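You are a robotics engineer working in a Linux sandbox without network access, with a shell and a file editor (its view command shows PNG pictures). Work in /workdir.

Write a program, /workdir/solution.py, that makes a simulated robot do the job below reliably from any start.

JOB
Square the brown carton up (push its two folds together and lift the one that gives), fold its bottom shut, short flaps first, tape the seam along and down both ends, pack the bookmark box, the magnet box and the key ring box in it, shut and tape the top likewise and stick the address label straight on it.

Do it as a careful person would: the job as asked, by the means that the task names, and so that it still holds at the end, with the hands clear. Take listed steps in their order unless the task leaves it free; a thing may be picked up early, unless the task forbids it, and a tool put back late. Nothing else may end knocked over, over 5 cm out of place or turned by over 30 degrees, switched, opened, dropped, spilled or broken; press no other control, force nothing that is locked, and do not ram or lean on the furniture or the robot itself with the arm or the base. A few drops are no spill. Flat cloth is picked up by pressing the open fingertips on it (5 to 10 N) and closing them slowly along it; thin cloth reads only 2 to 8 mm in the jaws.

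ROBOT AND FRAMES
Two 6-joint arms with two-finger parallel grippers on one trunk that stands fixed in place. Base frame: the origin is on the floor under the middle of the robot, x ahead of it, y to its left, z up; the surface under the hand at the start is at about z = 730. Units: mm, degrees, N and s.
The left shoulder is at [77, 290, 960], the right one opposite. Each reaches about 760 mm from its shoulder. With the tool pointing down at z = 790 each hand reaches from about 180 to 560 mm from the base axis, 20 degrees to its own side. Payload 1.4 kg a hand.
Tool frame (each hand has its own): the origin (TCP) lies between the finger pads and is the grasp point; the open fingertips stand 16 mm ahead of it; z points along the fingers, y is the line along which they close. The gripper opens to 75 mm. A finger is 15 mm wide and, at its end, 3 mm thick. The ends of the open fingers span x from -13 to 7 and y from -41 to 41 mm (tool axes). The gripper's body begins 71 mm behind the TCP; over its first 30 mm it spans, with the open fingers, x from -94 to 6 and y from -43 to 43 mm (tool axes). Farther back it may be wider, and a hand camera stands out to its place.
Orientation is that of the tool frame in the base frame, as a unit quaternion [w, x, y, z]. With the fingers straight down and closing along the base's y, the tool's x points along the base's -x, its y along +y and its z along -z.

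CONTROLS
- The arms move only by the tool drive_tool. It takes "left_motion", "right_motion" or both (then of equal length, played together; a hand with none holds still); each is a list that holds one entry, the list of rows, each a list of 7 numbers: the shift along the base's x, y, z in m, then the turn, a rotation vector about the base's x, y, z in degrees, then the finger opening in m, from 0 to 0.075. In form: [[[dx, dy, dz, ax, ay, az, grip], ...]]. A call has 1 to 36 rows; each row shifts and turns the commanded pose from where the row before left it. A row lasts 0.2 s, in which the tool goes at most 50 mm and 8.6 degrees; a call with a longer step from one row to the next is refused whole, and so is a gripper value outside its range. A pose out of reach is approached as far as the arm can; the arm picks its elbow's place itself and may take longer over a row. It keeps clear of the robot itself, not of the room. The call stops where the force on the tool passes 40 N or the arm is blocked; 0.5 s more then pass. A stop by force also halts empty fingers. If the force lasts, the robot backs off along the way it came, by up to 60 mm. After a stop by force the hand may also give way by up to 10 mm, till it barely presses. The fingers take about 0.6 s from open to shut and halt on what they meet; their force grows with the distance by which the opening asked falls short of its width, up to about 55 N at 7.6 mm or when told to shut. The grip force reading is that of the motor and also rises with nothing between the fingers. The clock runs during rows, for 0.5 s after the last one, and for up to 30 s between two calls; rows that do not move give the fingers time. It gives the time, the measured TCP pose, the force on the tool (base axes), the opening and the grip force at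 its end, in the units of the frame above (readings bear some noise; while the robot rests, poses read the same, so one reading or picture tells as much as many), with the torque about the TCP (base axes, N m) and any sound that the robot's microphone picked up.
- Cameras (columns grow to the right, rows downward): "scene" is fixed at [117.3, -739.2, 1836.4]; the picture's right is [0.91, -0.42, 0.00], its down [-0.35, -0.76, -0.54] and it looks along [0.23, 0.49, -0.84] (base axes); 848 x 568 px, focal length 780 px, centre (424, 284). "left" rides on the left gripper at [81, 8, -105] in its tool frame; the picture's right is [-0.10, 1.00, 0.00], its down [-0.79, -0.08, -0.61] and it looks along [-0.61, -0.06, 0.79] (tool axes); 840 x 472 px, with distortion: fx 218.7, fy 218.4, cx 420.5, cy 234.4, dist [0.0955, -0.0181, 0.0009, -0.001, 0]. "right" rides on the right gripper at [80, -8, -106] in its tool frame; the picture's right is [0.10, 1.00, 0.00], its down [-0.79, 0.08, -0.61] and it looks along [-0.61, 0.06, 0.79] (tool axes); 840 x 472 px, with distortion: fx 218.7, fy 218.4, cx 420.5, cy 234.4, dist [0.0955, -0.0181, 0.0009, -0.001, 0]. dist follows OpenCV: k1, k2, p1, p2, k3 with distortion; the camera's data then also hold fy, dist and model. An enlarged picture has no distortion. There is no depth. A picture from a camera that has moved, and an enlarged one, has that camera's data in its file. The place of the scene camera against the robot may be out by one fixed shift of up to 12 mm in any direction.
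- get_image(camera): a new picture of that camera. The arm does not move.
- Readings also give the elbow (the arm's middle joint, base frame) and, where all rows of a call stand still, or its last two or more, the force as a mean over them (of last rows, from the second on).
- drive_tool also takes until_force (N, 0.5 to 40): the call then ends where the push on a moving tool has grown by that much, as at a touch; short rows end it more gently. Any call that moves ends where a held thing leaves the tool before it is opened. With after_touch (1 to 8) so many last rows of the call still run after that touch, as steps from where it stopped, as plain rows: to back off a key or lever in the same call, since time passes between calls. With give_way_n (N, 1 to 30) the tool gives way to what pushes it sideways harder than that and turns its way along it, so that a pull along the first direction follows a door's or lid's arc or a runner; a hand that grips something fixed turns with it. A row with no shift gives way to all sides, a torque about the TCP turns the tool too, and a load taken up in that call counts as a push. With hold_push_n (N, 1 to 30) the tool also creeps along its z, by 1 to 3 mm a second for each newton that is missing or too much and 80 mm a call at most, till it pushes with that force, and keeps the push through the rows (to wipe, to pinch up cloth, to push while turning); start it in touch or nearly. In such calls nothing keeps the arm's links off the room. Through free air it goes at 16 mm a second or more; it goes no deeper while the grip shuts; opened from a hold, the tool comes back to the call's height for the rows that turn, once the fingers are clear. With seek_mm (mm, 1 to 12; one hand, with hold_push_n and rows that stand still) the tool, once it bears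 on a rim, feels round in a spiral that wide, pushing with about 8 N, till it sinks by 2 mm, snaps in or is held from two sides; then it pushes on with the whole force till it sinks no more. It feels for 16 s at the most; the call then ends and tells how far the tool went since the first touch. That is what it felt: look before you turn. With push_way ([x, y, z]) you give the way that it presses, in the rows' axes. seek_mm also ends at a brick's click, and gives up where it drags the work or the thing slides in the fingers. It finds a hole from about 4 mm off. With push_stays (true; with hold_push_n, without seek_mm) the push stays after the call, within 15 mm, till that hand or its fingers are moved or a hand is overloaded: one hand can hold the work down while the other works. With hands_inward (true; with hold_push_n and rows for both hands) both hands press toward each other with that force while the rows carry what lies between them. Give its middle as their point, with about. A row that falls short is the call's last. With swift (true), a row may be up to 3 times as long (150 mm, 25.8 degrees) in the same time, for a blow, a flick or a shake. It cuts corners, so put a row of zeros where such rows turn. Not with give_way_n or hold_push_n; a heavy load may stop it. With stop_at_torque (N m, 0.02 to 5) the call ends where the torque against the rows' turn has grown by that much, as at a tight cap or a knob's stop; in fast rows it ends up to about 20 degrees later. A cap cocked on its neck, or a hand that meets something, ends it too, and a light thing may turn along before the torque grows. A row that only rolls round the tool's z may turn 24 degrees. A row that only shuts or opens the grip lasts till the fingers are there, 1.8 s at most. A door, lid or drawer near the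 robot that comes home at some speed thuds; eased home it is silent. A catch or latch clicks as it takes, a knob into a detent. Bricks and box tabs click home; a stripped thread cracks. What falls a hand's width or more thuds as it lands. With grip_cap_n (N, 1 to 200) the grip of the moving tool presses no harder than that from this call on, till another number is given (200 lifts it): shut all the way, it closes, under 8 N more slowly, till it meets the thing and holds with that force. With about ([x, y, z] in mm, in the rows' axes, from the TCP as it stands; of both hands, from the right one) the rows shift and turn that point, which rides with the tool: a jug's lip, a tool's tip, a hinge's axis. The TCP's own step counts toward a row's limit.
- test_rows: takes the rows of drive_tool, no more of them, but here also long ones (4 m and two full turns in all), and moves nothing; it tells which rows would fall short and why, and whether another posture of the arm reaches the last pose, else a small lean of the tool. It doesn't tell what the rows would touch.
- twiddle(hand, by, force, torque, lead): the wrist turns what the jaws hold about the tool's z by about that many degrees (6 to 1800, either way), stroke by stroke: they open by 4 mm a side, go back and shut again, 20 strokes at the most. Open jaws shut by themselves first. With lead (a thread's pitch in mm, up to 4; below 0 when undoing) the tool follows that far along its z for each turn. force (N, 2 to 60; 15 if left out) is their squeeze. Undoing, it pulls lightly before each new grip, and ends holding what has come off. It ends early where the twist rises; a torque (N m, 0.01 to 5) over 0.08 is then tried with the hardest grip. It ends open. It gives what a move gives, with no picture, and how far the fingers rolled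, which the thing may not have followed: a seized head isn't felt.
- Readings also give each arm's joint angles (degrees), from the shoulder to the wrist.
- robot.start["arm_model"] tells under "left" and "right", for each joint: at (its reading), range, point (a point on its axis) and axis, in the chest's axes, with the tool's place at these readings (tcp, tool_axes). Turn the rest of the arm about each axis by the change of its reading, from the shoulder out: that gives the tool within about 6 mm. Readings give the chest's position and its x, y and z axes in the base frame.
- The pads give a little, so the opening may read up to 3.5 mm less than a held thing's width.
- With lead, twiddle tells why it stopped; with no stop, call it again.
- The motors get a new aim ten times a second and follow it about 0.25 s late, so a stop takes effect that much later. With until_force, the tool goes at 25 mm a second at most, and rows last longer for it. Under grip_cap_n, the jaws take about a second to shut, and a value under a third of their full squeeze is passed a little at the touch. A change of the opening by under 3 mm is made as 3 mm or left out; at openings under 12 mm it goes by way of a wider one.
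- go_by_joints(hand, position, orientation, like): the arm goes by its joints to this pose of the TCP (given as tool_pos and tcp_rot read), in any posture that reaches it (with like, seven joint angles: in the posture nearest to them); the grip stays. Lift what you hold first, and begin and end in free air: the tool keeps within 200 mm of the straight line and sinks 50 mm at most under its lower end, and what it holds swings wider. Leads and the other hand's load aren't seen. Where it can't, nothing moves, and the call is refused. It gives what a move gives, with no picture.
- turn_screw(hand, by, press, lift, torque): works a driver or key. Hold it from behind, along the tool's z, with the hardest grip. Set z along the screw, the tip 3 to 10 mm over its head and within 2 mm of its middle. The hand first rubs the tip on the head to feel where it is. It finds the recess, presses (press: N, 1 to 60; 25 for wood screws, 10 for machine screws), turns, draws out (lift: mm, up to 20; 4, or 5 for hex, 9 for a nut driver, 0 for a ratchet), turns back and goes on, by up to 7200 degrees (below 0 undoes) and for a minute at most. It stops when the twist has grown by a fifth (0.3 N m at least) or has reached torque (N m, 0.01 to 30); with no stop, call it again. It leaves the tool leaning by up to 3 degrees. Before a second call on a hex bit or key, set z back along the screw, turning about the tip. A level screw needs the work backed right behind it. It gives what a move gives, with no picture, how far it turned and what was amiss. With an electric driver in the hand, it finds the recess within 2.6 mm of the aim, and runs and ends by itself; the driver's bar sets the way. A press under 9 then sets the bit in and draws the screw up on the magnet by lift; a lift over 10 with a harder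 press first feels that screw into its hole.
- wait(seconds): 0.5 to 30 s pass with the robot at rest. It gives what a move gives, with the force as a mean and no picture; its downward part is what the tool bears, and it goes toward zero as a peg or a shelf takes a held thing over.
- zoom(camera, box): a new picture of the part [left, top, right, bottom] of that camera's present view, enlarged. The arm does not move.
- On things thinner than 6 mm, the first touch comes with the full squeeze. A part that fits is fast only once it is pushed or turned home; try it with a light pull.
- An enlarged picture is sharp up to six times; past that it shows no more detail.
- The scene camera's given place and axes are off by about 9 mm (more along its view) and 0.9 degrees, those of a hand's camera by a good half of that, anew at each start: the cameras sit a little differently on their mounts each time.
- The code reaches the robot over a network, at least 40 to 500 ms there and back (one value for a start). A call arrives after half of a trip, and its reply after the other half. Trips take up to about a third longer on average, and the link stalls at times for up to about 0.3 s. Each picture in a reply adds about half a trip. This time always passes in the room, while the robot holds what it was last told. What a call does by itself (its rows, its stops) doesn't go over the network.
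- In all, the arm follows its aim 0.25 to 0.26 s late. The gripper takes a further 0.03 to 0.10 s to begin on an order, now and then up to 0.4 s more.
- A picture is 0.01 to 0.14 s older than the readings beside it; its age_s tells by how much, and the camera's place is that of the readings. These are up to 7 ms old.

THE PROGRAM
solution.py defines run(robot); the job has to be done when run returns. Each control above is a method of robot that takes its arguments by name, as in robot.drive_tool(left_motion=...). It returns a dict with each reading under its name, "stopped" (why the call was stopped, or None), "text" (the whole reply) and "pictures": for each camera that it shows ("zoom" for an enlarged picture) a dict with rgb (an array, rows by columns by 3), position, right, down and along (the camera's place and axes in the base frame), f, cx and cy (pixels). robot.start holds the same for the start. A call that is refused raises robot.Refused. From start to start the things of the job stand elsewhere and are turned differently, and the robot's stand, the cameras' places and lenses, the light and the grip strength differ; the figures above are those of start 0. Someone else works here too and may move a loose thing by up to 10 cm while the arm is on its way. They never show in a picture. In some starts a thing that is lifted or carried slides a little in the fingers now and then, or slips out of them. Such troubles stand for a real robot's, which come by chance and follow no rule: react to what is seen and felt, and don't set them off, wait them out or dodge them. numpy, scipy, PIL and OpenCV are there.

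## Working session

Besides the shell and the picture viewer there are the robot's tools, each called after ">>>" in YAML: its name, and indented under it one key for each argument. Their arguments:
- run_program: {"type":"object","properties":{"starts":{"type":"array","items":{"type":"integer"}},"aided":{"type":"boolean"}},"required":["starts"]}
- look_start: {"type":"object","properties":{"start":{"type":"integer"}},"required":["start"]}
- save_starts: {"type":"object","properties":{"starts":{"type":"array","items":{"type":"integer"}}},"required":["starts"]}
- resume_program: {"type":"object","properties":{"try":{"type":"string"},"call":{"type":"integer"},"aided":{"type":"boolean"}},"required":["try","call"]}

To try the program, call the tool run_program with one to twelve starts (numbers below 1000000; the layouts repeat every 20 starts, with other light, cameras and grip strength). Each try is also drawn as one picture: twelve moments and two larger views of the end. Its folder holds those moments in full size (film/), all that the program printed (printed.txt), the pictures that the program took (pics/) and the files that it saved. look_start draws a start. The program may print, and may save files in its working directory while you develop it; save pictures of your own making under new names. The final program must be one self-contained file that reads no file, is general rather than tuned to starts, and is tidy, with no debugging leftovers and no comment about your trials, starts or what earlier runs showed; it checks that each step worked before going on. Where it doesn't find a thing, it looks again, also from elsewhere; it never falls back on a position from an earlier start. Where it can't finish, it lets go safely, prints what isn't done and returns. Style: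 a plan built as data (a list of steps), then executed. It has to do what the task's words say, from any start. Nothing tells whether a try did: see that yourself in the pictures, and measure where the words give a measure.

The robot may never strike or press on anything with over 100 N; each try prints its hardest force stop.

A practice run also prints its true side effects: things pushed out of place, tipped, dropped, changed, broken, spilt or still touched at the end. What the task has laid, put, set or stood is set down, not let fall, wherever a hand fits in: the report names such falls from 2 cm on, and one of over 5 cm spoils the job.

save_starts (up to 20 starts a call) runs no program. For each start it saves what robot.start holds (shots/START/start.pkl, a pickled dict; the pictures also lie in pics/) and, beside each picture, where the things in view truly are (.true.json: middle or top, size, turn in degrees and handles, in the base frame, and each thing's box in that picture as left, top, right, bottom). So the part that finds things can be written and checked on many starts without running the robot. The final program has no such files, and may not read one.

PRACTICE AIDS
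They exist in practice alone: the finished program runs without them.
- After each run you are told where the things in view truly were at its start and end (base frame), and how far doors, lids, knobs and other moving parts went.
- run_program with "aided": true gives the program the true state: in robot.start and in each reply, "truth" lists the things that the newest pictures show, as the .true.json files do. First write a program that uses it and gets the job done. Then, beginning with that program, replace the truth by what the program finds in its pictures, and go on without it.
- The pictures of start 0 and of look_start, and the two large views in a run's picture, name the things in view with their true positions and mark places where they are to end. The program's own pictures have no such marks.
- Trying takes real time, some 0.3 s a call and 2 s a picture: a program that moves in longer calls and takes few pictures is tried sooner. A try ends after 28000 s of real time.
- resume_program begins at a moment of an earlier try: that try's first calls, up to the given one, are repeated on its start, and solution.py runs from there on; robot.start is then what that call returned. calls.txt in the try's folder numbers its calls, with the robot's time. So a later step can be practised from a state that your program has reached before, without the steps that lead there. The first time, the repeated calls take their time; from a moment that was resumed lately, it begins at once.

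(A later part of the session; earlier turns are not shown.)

```bash
cd /workdir/dev; ls; cat kin.py; cat lib.py
```

```text
L
Z
a1.py
a2.py
a3.py
an.py
c1.py
c2.py
c3.py
c4.py
c5.py
c6.py
c7.py
c8.py
c9.py
cam.py
dry
g1.py
g10.py
g11.py
g12.py
g2.py
g3.py
g4.py
g5.py
g6.py
g7.py
g8.py
g9.py
hdr.py
kin.py
lay.py
lib.py
mk
mont.py
t1.py
t10.py
t11.py
t12.py
t13.py
t14.py
t15.py
t16.py
t17.py
t18.py
t19.py
t2.py
t20.py
t21.py
t22.py
t23.py
t24.py
t25.py
t26.py
t27.py
t28.py
t3.py
t4.py
t5.py
t6.py
t7.py
t8.py
t9.py
u.py
import numpy as np
from scipy.spatial.transform import Rotation as Rot
np.set_printoptions(precision=1,suppress=True,linewidth=200)
BASE={'left':np.array([60.,300.,960.]),'right':np.array([60.,-300.,960.])}
LIM=np.array([[-148,173],[-88,118],[2,175],[-88,88],[2,178],[-118,118]],float)
import cv2, math
def rv(v): return cv2.Rodrigues(np.radians(np.asarray(v,float)))[0]
def cs(a): return math.cos(math.radians(a)),math.sin(math.radians(a))
def Rz(a): c,s=cs(a); return np.array([[c,-s,0],[s,c,0],[0,0,1]])
def Ry(a): c,s=cs(a); return np.array([[c,0,s],[0,1,0],[-s,0,c]])
def Rx(a): c,s=cs(a); return np.array([[1,0,0],[0,c,-s],[0,s,c]])
def unit(v):
    v=np.asarray(v,float); return v/np.linalg.norm(v)
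def quat2R(q): return Rot.from_quat([q[1],q[2],q[3],q[0]]).as_matrix()
def R2quat(R):
    q=Rot.from_matrix(R).as_quat(); return [q[3],q[0],q[1],q[2]]
def frame(z,x):
    z=unit(z); x=np.asarray(x,float); x=unit(x-z*(x@z)); return np.column_stack([x,np.cross(z,x),z])
DOWN=frame([0,0,-1],[-1,0,0])
T0=np.array([[0,0,1],[0,1,0],[-1,0,0.]])
def fk(h,q,full=False):
    s=1 if h=='right' else -1
    R=Rz(s*q[0]); p=BASE[h]+R@[20,0,0]; pts=[p]
    R=R@Ry(q[1]); p=p+R@[0,0,264]; pts.append(p)
    R=R@Ry(q[2]-90); p=p+R@[245,0,60]; pts.append(p)
    R=R@Ry(q[3]); p=p+R@[74,0,0]; pts.append(p)
    R=R@Rz(-s*(q[4]-90))@Rx(s*q[5]); p=p+R@[166.3,0,-44]; pts.append(p)
    return (p,R@T0,pts) if full else (p,R@T0)
def ik(h,p,R):
    """joint angles and the least margin to a limit (deg); None when out of reach"""
    s=1 if h=='right' else -1
    w=np.asarray(p,float)-44*R[:,0]-166.3*R[:,2]-BASE[h]
    a=np.degrees(np.arctan2(w[1],w[0])); Q=Rz(-a); w=Q@w; z=Q@R[:,2]
    pitch=np.degrees(np.arctan2(-z[2],z[0])); yaw=np.degrees(np.arcsin(np.clip(z[1],-1,1)))
    r=w[0]-20-74*np.cos(np.radians(pitch)); hgt=w[2]+74*np.sin(np.radians(pitch))
    d=np.hypot(r,hgt); L1=264; L2=np.hypot(245,60)
    c=(d*d-L1*L1-L2*L2)/(2*L1*L2)
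    if abs(c)>1: return None,-abs(d-L1-L2)/3-10
    e=np.degrees(np.arccos(c))
    q2=np.degrees(np.arctan2(r,hgt))-np.degrees(np.arctan2(L2*np.sin(np.radians(e)),L1+L2*c))
    q3=e+np.degrees(np.arctan2(60,245))
    q4=(pitch-(q2+q3-90)+180)%360-180
    M=(Rz(a)@Ry(pitch)@Rz(yaw)).T@R@T0.T
    q=np.array([s*a,q2,q3,q4,90-s*yaw,s*np.degrees(np.arctan2(M[2,1],M[1,1]))])
    return q,min((q-LIM[:,0]).min(),(LIM[:,1]-q).min(),e)
def jac(h,q):
    """6x6: mm and rad of the TCP per rad of the joints"""
    p,R=fk(h,q); J=np.zeros((6,6))
    for j in range(6):
        p2,R2=fk(h,q+0.01*np.eye(6)[j]); J[:3,j]=p2-p; J[3:,j]=Rot.from_matrix(R2@R.T).as_rotvec()
    return J/np.radians(.01)
if __name__=='__main__':
    import pickle
    for s in range(5):
        S=pickle.load(open(f'/workdir/shots/{s}/start.pkl','rb'))
        for h in BASE:
            q=np.array(S[h+'_joint angles'])[[0,1,3,4,5,6]]
            p,R=fk(h,q); print(p-S[h+'_tool_pos'],Rot.from_matrix(R.T@quat2R(S[h+'_tcp_rot'])).magnitude()*57.3, ik(h,S[h+'_tool_pos'],quat2R(S[h+'_tcp_rot']))[0]-q)
import cv2, pickle
H=('left','right')
def rotvec(R): return np.degrees(Rot.from_matrix(R).as_rotvec())
def V(*a): return np.array(a,float)
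class Bot:
    def __init__(s,robot):
        s.rb=robot; s.r=robot.start
        if 'left_tool_pos' not in s.r: s.r=robot.wait(seconds=0.5)
        s.cmd={h:s.held(h) for h in H}
        s.g={h:(s.r[h+'_finger_gap'] if s.r[h+'_finger_force']<5 else 0) for h in H}
        s.truth={}; s.note(robot.start); s.n=0
    def note(s,r):
        for t in r.get('truth',[]): s.truth[t['name'].replace('brown carton ','')]=t
    def pose(s,h): return np.array(s.r[h+'_tool_pos']),quat2R(s.r[h+'_tcp_rot'])
    def force(s,h): return np.array(s.r[h+'_contact_force'])
    def held(s,h):
        q=np.array(s.r[h+'_joint angles'])[[0,1,3,4,5,6]]; J=jac(h,q); F=s.force(h); p,R=s.pose(h)
        if np.linalg.norm(F)<2.8: return p,R
        p0,R0=fk(h,q); p1,R1=fk(h,q-np.degrees((J[:3].T@F/1000+J[3:].T@s.r[h+'_torque'])/KJ)); return p+p1-p0,R1@R0.T@R
    def sync(s,h): s.cmd[h]=s.pose(h)
    def go(s,*steps,v=25,w=7,tag=None,lax=False,**kw):
        """each step: dict(left=(p,R,g), right=..., n=rows); None keeps"""
        hands=[h for h in H if any(h in st for st in steps)]
        cur={h:(s.cmd[h][0],s.cmd[h][1],s.g[h]) for h in hands}
        seq={h:[] for h in hands}
        for st in steps:
            tgt={}; n=st.get('n',1)
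            for h in hands:
                t=tuple(st.get(h,()))+(None,)*3
                tgt[h]=tuple(c if x is None else x for c,x in zip(cur[h],t[:3]))
                n=max(n,int(np.ceil(np.linalg.norm(tgt[h][0]-cur[h][0])/st.get('v',v)-1e-6)),int(np.ceil(np.linalg.norm(rotvec(tgt[h][1]@cur[h][1].T))/w-1e-6)))
            for h in hands:
                dr=rotvec(tgt[h][1]@cur[h][1].T)
                for i in range(1,n+1):
                    seq[h].append((cur[h][0]+(np.asarray(tgt[h][0])-cur[h][0])*i/n,rv(dr*i/n)@cur[h][1],tgt[h][2]))
                cur[h]=(np.asarray(tgt[h][0],float),tgt[h][1],tgt[h][2])
        N=len(seq[hands[0]])
        for h in hands:
            bad=[(i,ik(h,p,R)) for i,(p,R,g) in enumerate(seq[h]) if ik(h,p,R)[1]<-3]
            if bad: raise RuntimeError(f'unreachable {tag} {h} {len(bad)} {bad[-1]} {seq[h][bad[-1][0]][0]}')
        for a in range(0,N,36):
            args={}
            for h in hands:
                rows=[]; p0,R0=s.cmd[h]
                for p,R,g in seq[h][a:a+36]:
                    rows.append([*((p-p0)/1000).tolist(),*rotvec(R@R0.T).tolist(),float(np.clip(g,0,75))/1000]); p0,R0=p,R
                args[h+'_motion']=[rows]; s.cmd[h]=(p0,R0); s.g[h]=g
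            s.r=s.rb.drive_tool(**args,**kw); s.note(s.r); s.n+=1
            extra=[l for l in s.r['text'].split('\n') if not l.startswith(('left_','right_','time_s','chest','left joints','right joints','stops so far'))]
            if extra: print('  >>',tag,s.n,' | '.join(extra)[:260])
            pickle.dump(({k:v for k,v in s.r.items() if k not in('pictures',)},dict(s.cmd)),_rec); _rec.flush()
            if s.r['stopped'] or any('short' in l for l in extra):
                for h in hands: s.sync(h)
                if s.r['stopped'] and 'until_force' not in kw and not lax: s.show('STOP '+s.r['stopped']); s.look(); raise RuntimeError(s.r['stopped'])
                if s.r['stopped']: break
        if tag: s.show(tag,hands)
        return s.r['stopped']
    def joints(s,h,p,R,**kw):
        s.r=s.rb.go_by_joints(hand=h,position=list(map(float,p)),orientation=list(map(float,R2quat(R))),**kw); s.note(s.r); s.n+=1; s.sync(h)
    def show(s,tag,hands=H):
        print(f'#{s.n} {tag} t={s.r["time_s"]:.0f}',*[f'{h[0].upper()}{s.pose(h)[0]} F{s.force(h)} g{s.r[h+"_finger_gap"]:.0f}' for h in hands],s.angles())
    def angles(s):
        T=s.truth; o=''
        f=lambda n:(f'{T[n]["now"]:.0f}' if n in T else '?')
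        if 'inside' in T: o+=f'in{T["inside"]["top"]} y{T["inside"]["yaw"]:.0f} '
        o+='w'+f('left wall')
        for e in('bottom','top'): o+=' '+e[0]+':'+','.join(f(f'{a} {e} flap') for a in('left','right','front','back'))
        return o
    def look(s,cam='scene',box=None):
        r=s.rb.get_image(camera=cam) if box is None else s.rb.zoom(camera=cam,box=[int(b) for b in box]); s.note(r); s.n+=1
        return r['pictures'][cam if box is None else 'zoom']
    def zoom_at(s,p,size,cam='scene'):
        c=s.rb.start['pictures']['scene'] if 'scene' in s.rb.start['pictures'] else s.look()
        d=np.asarray(p)-c['position']; z=d@c['along']; u=c['cx']+c['f']*(d@c['right'])/z; v=c['cy']+c['f']*(d@c['down'])/z; r=min(c['f']*size/z/2,283)
        u=np.clip(u,1.49*r,848-1.49*r); v=np.clip(v,r,568-r)
        return s.look('scene',[u-1.49*r,v-r,u+1.49*r,v+r])
    def wait(s,t):
        s.r=s.rb.wait(seconds=t); s.note(s.r); s.n+=1
def tool(az,tilt=0,roll=0):
    """fingers down, leaning by tilt toward heading az; at roll 0 the camera is behind"""
    return Rz(az)@Ry(-tilt)@DOWN@Rz(roll)
import builtins
_log=open('log.txt','w')
def print(*a,**k): builtins.print(*a,**k,file=_log,flush=True)
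_rec=open('rec.pkl','wb')
KJ=np.array([300,300,280,17,15,12.])
def loaded(h,p,R,F,at=(3,0,16),*more):
    """the aim that leaves the hand at p,R while it pushes with F at the tool point `at`"""
    q=ik(h,p,R)[0]; J=jac(h,q); F=np.asarray(F,float)
    tau=J[:3].T@F/1000+J[3:].T@np.cross(R@np.asarray(at,float)/1000,F)
    for F,at in more: tau=tau+J[:3].T@F/1000+J[3:].T@np.cross(R@np.asarray(at,float)/1000,F)
    return fk(h,q+np.degrees(tau/KJ))
TIP=V(3,0,16)
def touch(b,h,d=30,f=4):
    b.go({h:(b.cmd[h][0]+[0,0,-d],)},v=4,until_force=f); return b.pose(h)[0][2]
def shift(b,h,d,**kw): return b.go({h:(b.cmd[h][0]+d,)},**kw)
DRY=globals().get('DRY',False)
def travel(b,tag=None,**goal):
    """straight in joint space"""
    Q={}
    for h,t in goal.items():
        q1,m=ik(h,t[0],t[1])
        if m<0: raise RuntimeError(f'unreachable goal {tag} {h} {t[0]} {q1}')
        q0,m=ik(h,*b.cmd[h]); q0=np.clip(q0,LIM[:,0]+.5,LIM[:,1]-.5); Q[h]=(q0,q1,t[2] if len(t)>2 else None)
    n=1
    while any(np.linalg.norm(A[0]-B[0])>45 or np.linalg.norm(rotvec(A[1]@B[1].T))>8.3 for h,(q0,q1,g) in Q.items() for i in range(n) for A,B in[(fk(h,q0+(q1-q0)*i/n),fk(h,q0+(q1-q0)*(i+1)/n))]): n+=1
    b.go(*[{h:(*fk(h,q0+(q1-q0)*i/n),g) for h,(q0,q1,g) in Q.items()} for i in range(1,n+1)],v=49,w=8.5,tag=tag)
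PARK={'left':(V(250,380,1040),tool(25,20)),'right':(V(170,-540,1020),tool(-65,20))}
def press(b,h,f,n=8,way=(0,0,-1)):
    b.go({h:(),'n':n},hold_push_n=f,push_way=list(map(float,way)),push_stays=True,tag='press',lax=True); b.sync(h)
```

```bash
cd /workdir/dev; cat mk dry L Z hdr.py; cat c3.py; cat c5.py; cat c6.py
```

```text
#!/bin/bash
cd /workdir/dev; (sed '/^if __name__/,$d' kin.py; cat lib.py; cat "$@") > ../solution.py; python3 -m py_compile ../solution.py
#!/usr/bin/env python3
"""dry START | dry RUN INDEX : runs solution.py on a kinematic mock"""
import sys,os,traceback
sys.path.insert(0,'/workdir/dev')
from lay import *
from an import recs
class Mock:
    class Refused(Exception): pass
    def __init__(s,a):
        if len(a)==1: s.start=start(int(a[0])); T=truth(int(a[0]))
        else:
            R=recs(a[0]); k=int(a[1]); R=R[:k+1] if k!=-1 else R; s.start=dict(R[-1][0]); T={}
            for r,_ in R: T.update({t['name']:t for t in r.get('truth',[])})
            s.start['pictures']=start(7)['pictures']
        T.setdefault('teal tape gun',dict(name='teal tape gun',centre=[439,-498,759],yaw=3))
        s.start['truth']=[dict(t,name=n) for n,t in T.items()]; s.r=dict(s.start,text='',stopped=None)
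    def drive_tool(s,**k):
        s.r=dict(s.r,stopped=None)
        for h in('left','right'):
            if h+'_motion' not in k: continue
            rows=k[h+'_motion'][0]; p=np.array(s.r[h+'_tool_pos']); R=quat2R(s.r[h+'_tcp_rot'])
            if 'until_force' in k: rows=rows[:max(1,len(rows)//2)]; s.r['stopped']='touch'
            for w in rows:
                assert np.linalg.norm(w[:3])<.0501 and np.linalg.norm(w[3:6])<8.61
                p=p+np.array(w[:3])*1000; R=rv(w[3:6])@R; s.r[h+'_finger_gap']=w[6]*1000
            s.r[h+'_tool_pos']=p; s.r[h+'_tcp_rot']=R2quat(R)
        return s.r
    def go_by_joints(s,hand,position,orientation,**k):
        assert ik(hand,position,quat2R(orientation))[1]>0
        s.r=dict(s.r); s.r[hand+'_tool_pos']=position; s.r[hand+'_tcp_rot']=orientation; return s.r
    def wait(s,**k): return s.r
    def get_image(s,camera): return dict(pictures=s.start['pictures'])
    def zoom(s,camera,box): return dict(pictures=dict(zoom=s.start['pictures']['scene']))
m=Mock(sys.argv[1:]); os.makedirs('/tmp/dry',exist_ok=True); os.chdir('/tmp/dry')
g={'DRY':True}; exec(compile(open('/workdir/solution.py').read(),'solution.py','exec'),g)
try: g['run'](m); print('dry ok')
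except Exception as e: print('DRY FAIL',repr(e)[:300],[f.lineno for f in traceback.extract_tb(e.__traceback__)])
#!/bin/bash
d=$(ls -td /workdir/runs/* | head -1); cat $(find $d -name log.txt) | sed 's/the force on the tool changed by as much.*/F/; s/\.0,/,/g; s/\.0]/]/g' | cut -c1-${1:-220}
#!/usr/bin/env python3
"""Z [kind] [cols] [scale] [slice] [run]: montage of one kind of picture of the last run"""
import sys,glob,os
from PIL import Image,ImageDraw
a=sys.argv[1:]+[None]*5
run=sorted(glob.glob('/workdir/runs/*'),key=os.path.getmtime)[-1] if not a[4] else glob.glob(f'/workdir/runs/{a[4]}*')[0]
fs=sorted(f for k in (a[0] or 'zoom').split(',') for f in glob.glob(f'{run}/pics/*{k}.png')); cols=int(a[1] or 3); sc=float(a[2] or .5)
fs.sort(key=lambda f:int(os.path.basename(f).split('_')[0]))
if a[3]: fs=fs[slice(*[int(y) if y else None for y in a[3].split(':')])]
W=int(848*sc); Hh=max(int(Image.open(f).height*W/Image.open(f).width) for f in fs); Hh=min(Hh,int(568*sc))
im=Image.new('RGB',(W*cols,Hh*((len(fs)+cols-1)//cols)))
for i,f in enumerate(fs):
    b=Image.open(f).convert('RGB'); k=min(W/b.width,Hh/b.height); b=b.resize((int(b.width*k),int(b.height*k)),Image.LANCZOS).point(lambda v:255*(v/255)**.8)
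    ImageDraw.Draw(b).text((3,3),os.path.basename(f),fill=(255,255,0)); im.paste(b,((i%cols)*W,(i//cols)*Hh))
im.save('/workdir/w/a.png'); print(run,len(fs),im.size)
from kin import *
import sys
exec(open('/workdir/dev/lib.py').read().replace("_log=open('log.txt','w')","_log=sys.stdout").replace("_rec=open('rec.pkl','wb')",""))
exec(open('/workdir/dev/c3.py').read())
def box(c,R,half): return (np.asarray(c,float),np.asarray(R,float),np.asarray(half,float))
PLATE=box([0,0,868],np.eye(3),[140,410,25]); TABLE=box([500,0,680],np.eye(3),[900,900,50])
def gap_to(P,B):
    d=np.abs((P[:,:3]-B[0])@B[1])-B[2]
    return (np.linalg.norm(np.maximum(d,0),axis=1)+np.minimum(d.max(1),0)-P[:,3]).min()
_FIN=np.array([[x,1.5+(16-z)*.11,z,1.5+(16-z)*.11] for z in range(13,-72,-8) for x in np.arange(4,-13-(16-z)*.93,-9.)])
_BODY=np.array([[x,y,-86,15] for x in(-80,-56,-32,-8) for y in(-29,0,29)]+[[45,0,-108,10],[20,0,-108,10],[-44,0,-125,38]],float)
def hull(h,p,R,g,q):
    F=_FIN+[0,g/2,0,0]
    L=np.vstack([F,F*[1,-1,1,1],_BODY,[81,8 if h=='left' else -8,-105,20]]); L[:,:3]=L[:,:3]@R.T+p
    _,e,w4,w5,_=fk(h,q,True)[2]
    A=[[*w5,40],[*w4,45],[*(w4+w5)/2,42]]+[[*(e+(w4-e)*t),38] for t in(0,.25,.5,.75)]
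    return np.vstack([L,A])
def slack(h,p,R,g,obs):
    q,m=ik(h,p,R)
    if q is None or m<0: return m-20
    P=hull(h,p,R,g,q)
    return min(m,*[gap_to(P,B) for B in[PLATE,TABLE,*obs]])
def tube_boxes(c,R,th=90,ends=(131,131)):
    """carton frame: x along the tube (bottom at -x), y along the long wall, z from front to back wall"""
    o=[]; s=V(0,-np.cos(np.radians(th)),np.sin(np.radians(th))); x=V((ends[1]-ends[0])/2,0,0); L=sum(ends)/2
    for k in(1,-1):
        o.append(box(c+R@(x+k*81.7*s),R,[L,110,1.7]))
        o.append(box(c+R@(x+[0,k*111.7,0]),R@Rx(90-th),[L,1.7,80]))
    return o
def turn_path(c0,R0,c1,R1,lift,n=9):
    dr=rotvec(R1@R0.T); o=[(c0,R0)]
    for t in np.linspace(0,1,n):
        R=rv(dr*t)@R0; c=c0+(c1-c0)*t; c[2]=lift(R); o.append((c,R))
    return o+[(c1,R1)]
def side_grip(h,path,th,g,ends,at=(0,0),obs=()):
    k=1 if (path[0][1][1,1]>0)==(h=='left') else -1
    s=V(0,-np.cos(np.radians(th)),np.sin(np.radians(th))); n=k*V(0,s[2],-s[1]); best=(-1e9,)
    for beta in range(-180,180,15):
        u=np.cos(np.radians(beta))*s+V(-np.sin(np.radians(beta)),0,0)
        if (path[len(path)//2][1]@u)[2]<.3: continue
        for i in(40,50,60,70):
            z=-n*np.sin(np.radians(i))-u*np.cos(np.radians(i))
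            for side in(1,-1):
                Rt=frame(z,side*n); tip=V(7,0,16) if side<0 else V(-13,0,12); pt=V(at[0],k*110,0)+at[1]*s+3.4*n-Rt@tip
                m=1e9
                for c,R in path:
                    m=min(m,slack(h,c+R@pt,R@Rt,g,obs))
                    if m<best[0]: break
                else:
                    q=ik(h,c+R@pt,R@Rt)[0]
                    if q is not None: m=min(m,20+min(gap_to(hull(h,c+R@pt,R@Rt,g,q),B) for B in tube_boxes(c,R,th,ends))*3)
                    if m>best[0]: best=(m,pt,Rt,V(0,k,0),beta,i,side)
    return best
def lowest(R,th,ends):
    s=V(0,-np.cos(np.radians(th)),np.sin(np.radians(th)))
    return -min((R@(V(x,y,0)+k*83.4*s))[2] for x in(-ends[0],ends[1]) for y in(113,-113) for k in(1,-1))
def leaflet(x): return box(V(x,-200,730)+Ry(20)@[20,0,135],Ry(20),[20,230,135])
def pinches(th,end=-1):
    s=V(0,-np.cos(np.radians(th)),np.sin(np.radians(th))); X=V(-end,0,0)
    for name,o,e,offs,k in(('left',V(127*end,111.7,0),s,(-50,-25,0,25,50),1),('right',V(127*end,-111.7,0),s,(-50,-25,0,25,50),3),('back',V(131*end,0,0)+81.7*s,V(0,1,0),(-80,-40,0,40,80),0)):
        for a in offs:
            for ga in range(-60,61,15):
                z=np.cos(np.radians(ga))*X+np.sin(np.radians(ga))*e; w=np.cross(np.cross(X,e),z)
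                for side in(1,-1): yield (name,a,ga,side),k,o+a*e+24*X-16*z,frame(z,side*w)
def pinch_plan(h,path,th,ends,obs,g=36):
    best=(-1e9,); c,R=path[0]; TB=tube_boxes(c,R,th,ends)
    for name,k,pt,Rt in pinches(th):
        p,Rr=c+R@pt,R@Rt; q,m=ik(h,p,Rr)
        if q is None or m<max(best[0],0): continue
        P=hull(h,p,Rr,g,q); m=min(m,*[10+2*gap_to(P,B) for B in TB],slack(h,p-30*Rr[:,2],Rr,g,obs))
        for c2,R2 in path:
            if m<best[0]: break
            m=min(m,slack(h,c2+R2@pt,R2@Rt,0,obs))
        if m>best[0]: best=(m,pt,Rt,name)
    return best
def stand_path(c0,R0,th,ends,spot,yaw1,a,ga,m,side=1,deep=32):
    """hand poses and tube poses for raising the tube by its upper flap"""
    s=V(0,-np.cos(np.radians(th)),np.sin(np.radians(th))); pin=V(-ends[0]+deep,a,0)+81.7*s
    z=Rz(ga)@V(1,0,0); Rt=frame(z,side*np.cross([0,0,1],z))
    yaw0=np.degrees(np.arctan2(R0[1,0],R0[0,0])); p0=c0+R0@pin; R1=Rz(yaw1)@Ry(90); p1=V(*spot,0)+R1@pin; o=[]
    for tau,k,up in((0,0,0),(10,0,2),(20,0,5),(30,0,10),(45,0,22),(60,.2,30),(75,.6,30),(90,1,20)):
        Y=Rz(yaw0+(yaw1-yaw0)*k); R=Y@Ry(tau); p=p0+(p1-p0)*tau/90; p[2]=730+lowest(R,th,ends)+(R@pin)[2]+up
        o.append((p,Y@Ry(max(tau,m))@Rt,p-R@pin,R))
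    return o
def stand_plan(h,c0,R0,th,ends,spot,yaw1,m,obs=()):
    best=(-1e9,); TB=tube_boxes(c0,R0,th,ends)
    for a in(0,30,60):
        for ga in range(-60,-14,15):
            P=stand_path(c0,R0,th,ends,spot,yaw1,a,ga,m); p,R=P[0][:2]; q,k=ik(h,p,R)
            if q is None or k<best[0]: continue
            k=min(k,slack(h,p-55*R[:,2],R,60,obs),*[10+2*gap_to(hull(h,p,R,60,q),B) for B in TB])
            for p,R,_,_ in P:
                if k<best[0]: break
                k=min(k,slack(h,p,R,20,obs))
            if k>best[0]: best=(k,a,ga)
    return best
def stand(b,spot,yaw1):
    c0,R0,th=carton(b); h='left'
    for m in(20,25,30,35,40,45,50):
        k,*G=stand_plan(h,c0,R0,th,(131,131),spot,yaw1,m)
        if k>10: break
    print('plan',m,k,G); P=stand_path(c0,R0,th,(131,131),spot,yaw1,*G,m); p,R=P[0][:2]
    travel(b,left=(p-90*R[:,2]+[0,0,20],R,62)); b.go({h:(p-55*R[:,2],)},{h:(p,)},{h:(None,None,45)},tag='at flap')
    b.go({h:(None,None,0)},grip_cap_n=7,tag='pinch')
    b.go(*[{h:(p,R,0)} for p,R,_,_ in P[1:4]],v=9,tag='raise'); cc,RR,_=carton(b); print('   err',cc-P[3][2],rotvec(RR@P[3][3].T))
    for p,R,c,Rc in P[4:]:
        b.go({h:(p,R,0)},v=15,grip_cap_n=30,tag='raise'); cc,RR,_=carton(b); print('   err',cc-c,rotvec(RR@Rc.T))
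        if not DRY and np.linalg.norm(cc-c)>70: b.look(); raise RuntimeError('lost')
    b.look(); shift(b,h,[0,0,-18],v=4,tag='down'); b.go({h:(None,None,40)},lax=True); b.go({h:(b.cmd[h][0]+[0,0,55],Rz(yaw1)@Ry(-15)@Rz(-yaw1)@R)},tag='free'); print(carton(b))
def upright(b):
    """middle of the upright carton; axes: x across (away), y along the seam (left), z up"""
    T=b.truth; l,r=V(*T['left wall']['centre']),V(*T['right wall']['centre']); d=l-r
    if d[1]<0: d=-d
    return (l+r)/2,Rz(np.degrees(np.arctan2(d[1],d[0]))-90)
def pick(h,way,cands,g):
    """way: (tip, obstacles)"""
    best=(-1e9,)
    for key,R in cands:
        m=1e9
        for p,obs in way:
            m=min(m,slack(h,p-R@TIP,R,g,()))
            if m<max(best[0],0): break
            P=hull(h,p-R@TIP,R,g,ik(h,p-R@TIP,R)[0]); P=P[np.linalg.norm(P[:,:3]-p,axis=1)>22+g/2]
            m=min([m]+[10+gap_to(P,B) for B in obs])
        if m>best[0]: best=(m,key,R)
    print('pick',h,best[:2]); return best[2]
def fold(b,short,peak,r=60,g=0,off=0):
    c,Q=upright(b); yaw=np.degrees(np.arctan2(Q[1,0],Q[0,0])); half,top=(111.7,47) if short else (81.7,51)
    out={'left':Q[:,1] if short else Q[:,0]}; out['right']=-out['left']; side={'left':1,'right':-1}
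    def pt(h,phi,lift):
        n=out[h]; co,si=cs(phi); return c+n*(half-r*si+lift*co)+V(0,0,top+r*co+lift*si)+(Q[:,0]*off if short else Q[:,1]*side[h]*off)
    def obs(h,phi):
        n=out[h]; co,si=cs(phi); d=V(0,0,co)-n*si
        o=[box(c+n*half+[0,0,top]+40*d,frame(d,np.cross([0,0,1],n)),[77 if short else 107,1.7,40])]
        if short: o+=[box(c+Q[:,0]*k*81.7,Q,[1.7,110,131]) for k in(1,-1)]+[box(c-n*100,Q,[300,100,500])]
        elif phi>45: o+=[box(c-n*100,Q,[100,300,500])]
        return o
    R={h:pick(h,[(pt(h,0,45)+[0,0,30],[])]+[(pt(h,f,3),obs(h,f)) for f in(45,90,peak)],[((az,t,ro),Q@tool(az,t,ro)) for az in range(-180,180,15) for t in(10,20,30,40,50) for ro in range(-90,91,30)],g) for h in H}
    at=lambda phi,lift,up=0:{h:(pt(h,phi,lift)-R[h]@TIP+[0,0,up],R[h],g) for h in H}
    travel(b,**at(0,45,30)); b.go(at(0,45),at(0,20),tag='beside')
    for a,e in((0,30),(30,60),(60,90),(90,peak)):
        b.go(*[at(f,3) for f in np.linspace(a,e,4)[1:]],v=8,tag=f'fold{e}')
    b.look(); b.go(*[at(f,5) for f in(90,70)],at(70,5,60),v=10,tag='off'); b.wait(3); b.show('rest')
def shear(b,spot,yaw1,peak=150):
    c,Q=upright(b); th=b.truth['left wall']['now']; yaw=np.degrees(np.arctan2(Q[1,0],Q[0,0]))
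    def at(c,yaw,th,up=0,g=0,back=0):
        R=tool(yaw+th-90,25); return {h:(V(c[0],c[1],730+258-22+up)+Rz(yaw)@[0,k*111.7,0]+Rz(yaw+th-90)@[-10,0,0]-back*R[:,2],R,g) for h,k in(('left',1),('right',-1))}
    travel(b,**at(c,yaw,th,15,75,50)); b.go(at(c,yaw,th,0,75),tag='at flaps'); b.go(at(c,yaw,th,0,0),grip_cap_n=200,tag='pinch')
    b.go(at(spot,0,90,8),v=15,tag='square')
    for t in(120,peak): b.go(at(spot,-(t-90)*.6,t,8),v=15,tag=f'shear{t}')
    b.look(); b.go(at(spot,-18,120,8),at(spot,yaw1,95,8),v=15,tag='back'); b.go(at(spot,yaw1,90,0),v=5,tag='down')
    b.go(at(spot,yaw1,90,0,70),lax=True); b.go(at(spot,yaw1,90,15,70,45),tag='free')
def carry(b,spot,yaw1):
    c,Q=upright(b); yaw=np.degrees(np.arctan2(Q[1,0],Q[0,0]))
    def at(c,yaw,up=0,g=0,back=0):
        R=tool(yaw,25); return {h:(V(c[0],c[1],730+258-22+up)+Rz(yaw)@[-10,k*111.7,0]-back*R[:,2],Ry(-back*.3)@R,g) for h,k in(('left',1),('right',-1))}
    travel(b,**at(c,yaw,15,75,50)); b.go(at(c,yaw,0,75),tag='at flaps'); b.go(at(c,yaw,0,0),grip_cap_n=200,tag='pinch')
    b.go(at(c,yaw,8),at(spot,yaw1,8),v=15,tag='carry'); b.go(at(spot,yaw1,0),v=5,tag='down')
    b.go(at(spot,yaw1,0,70),lax=True); b.go(at(spot,yaw1,15,70,45),tag='free')
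```

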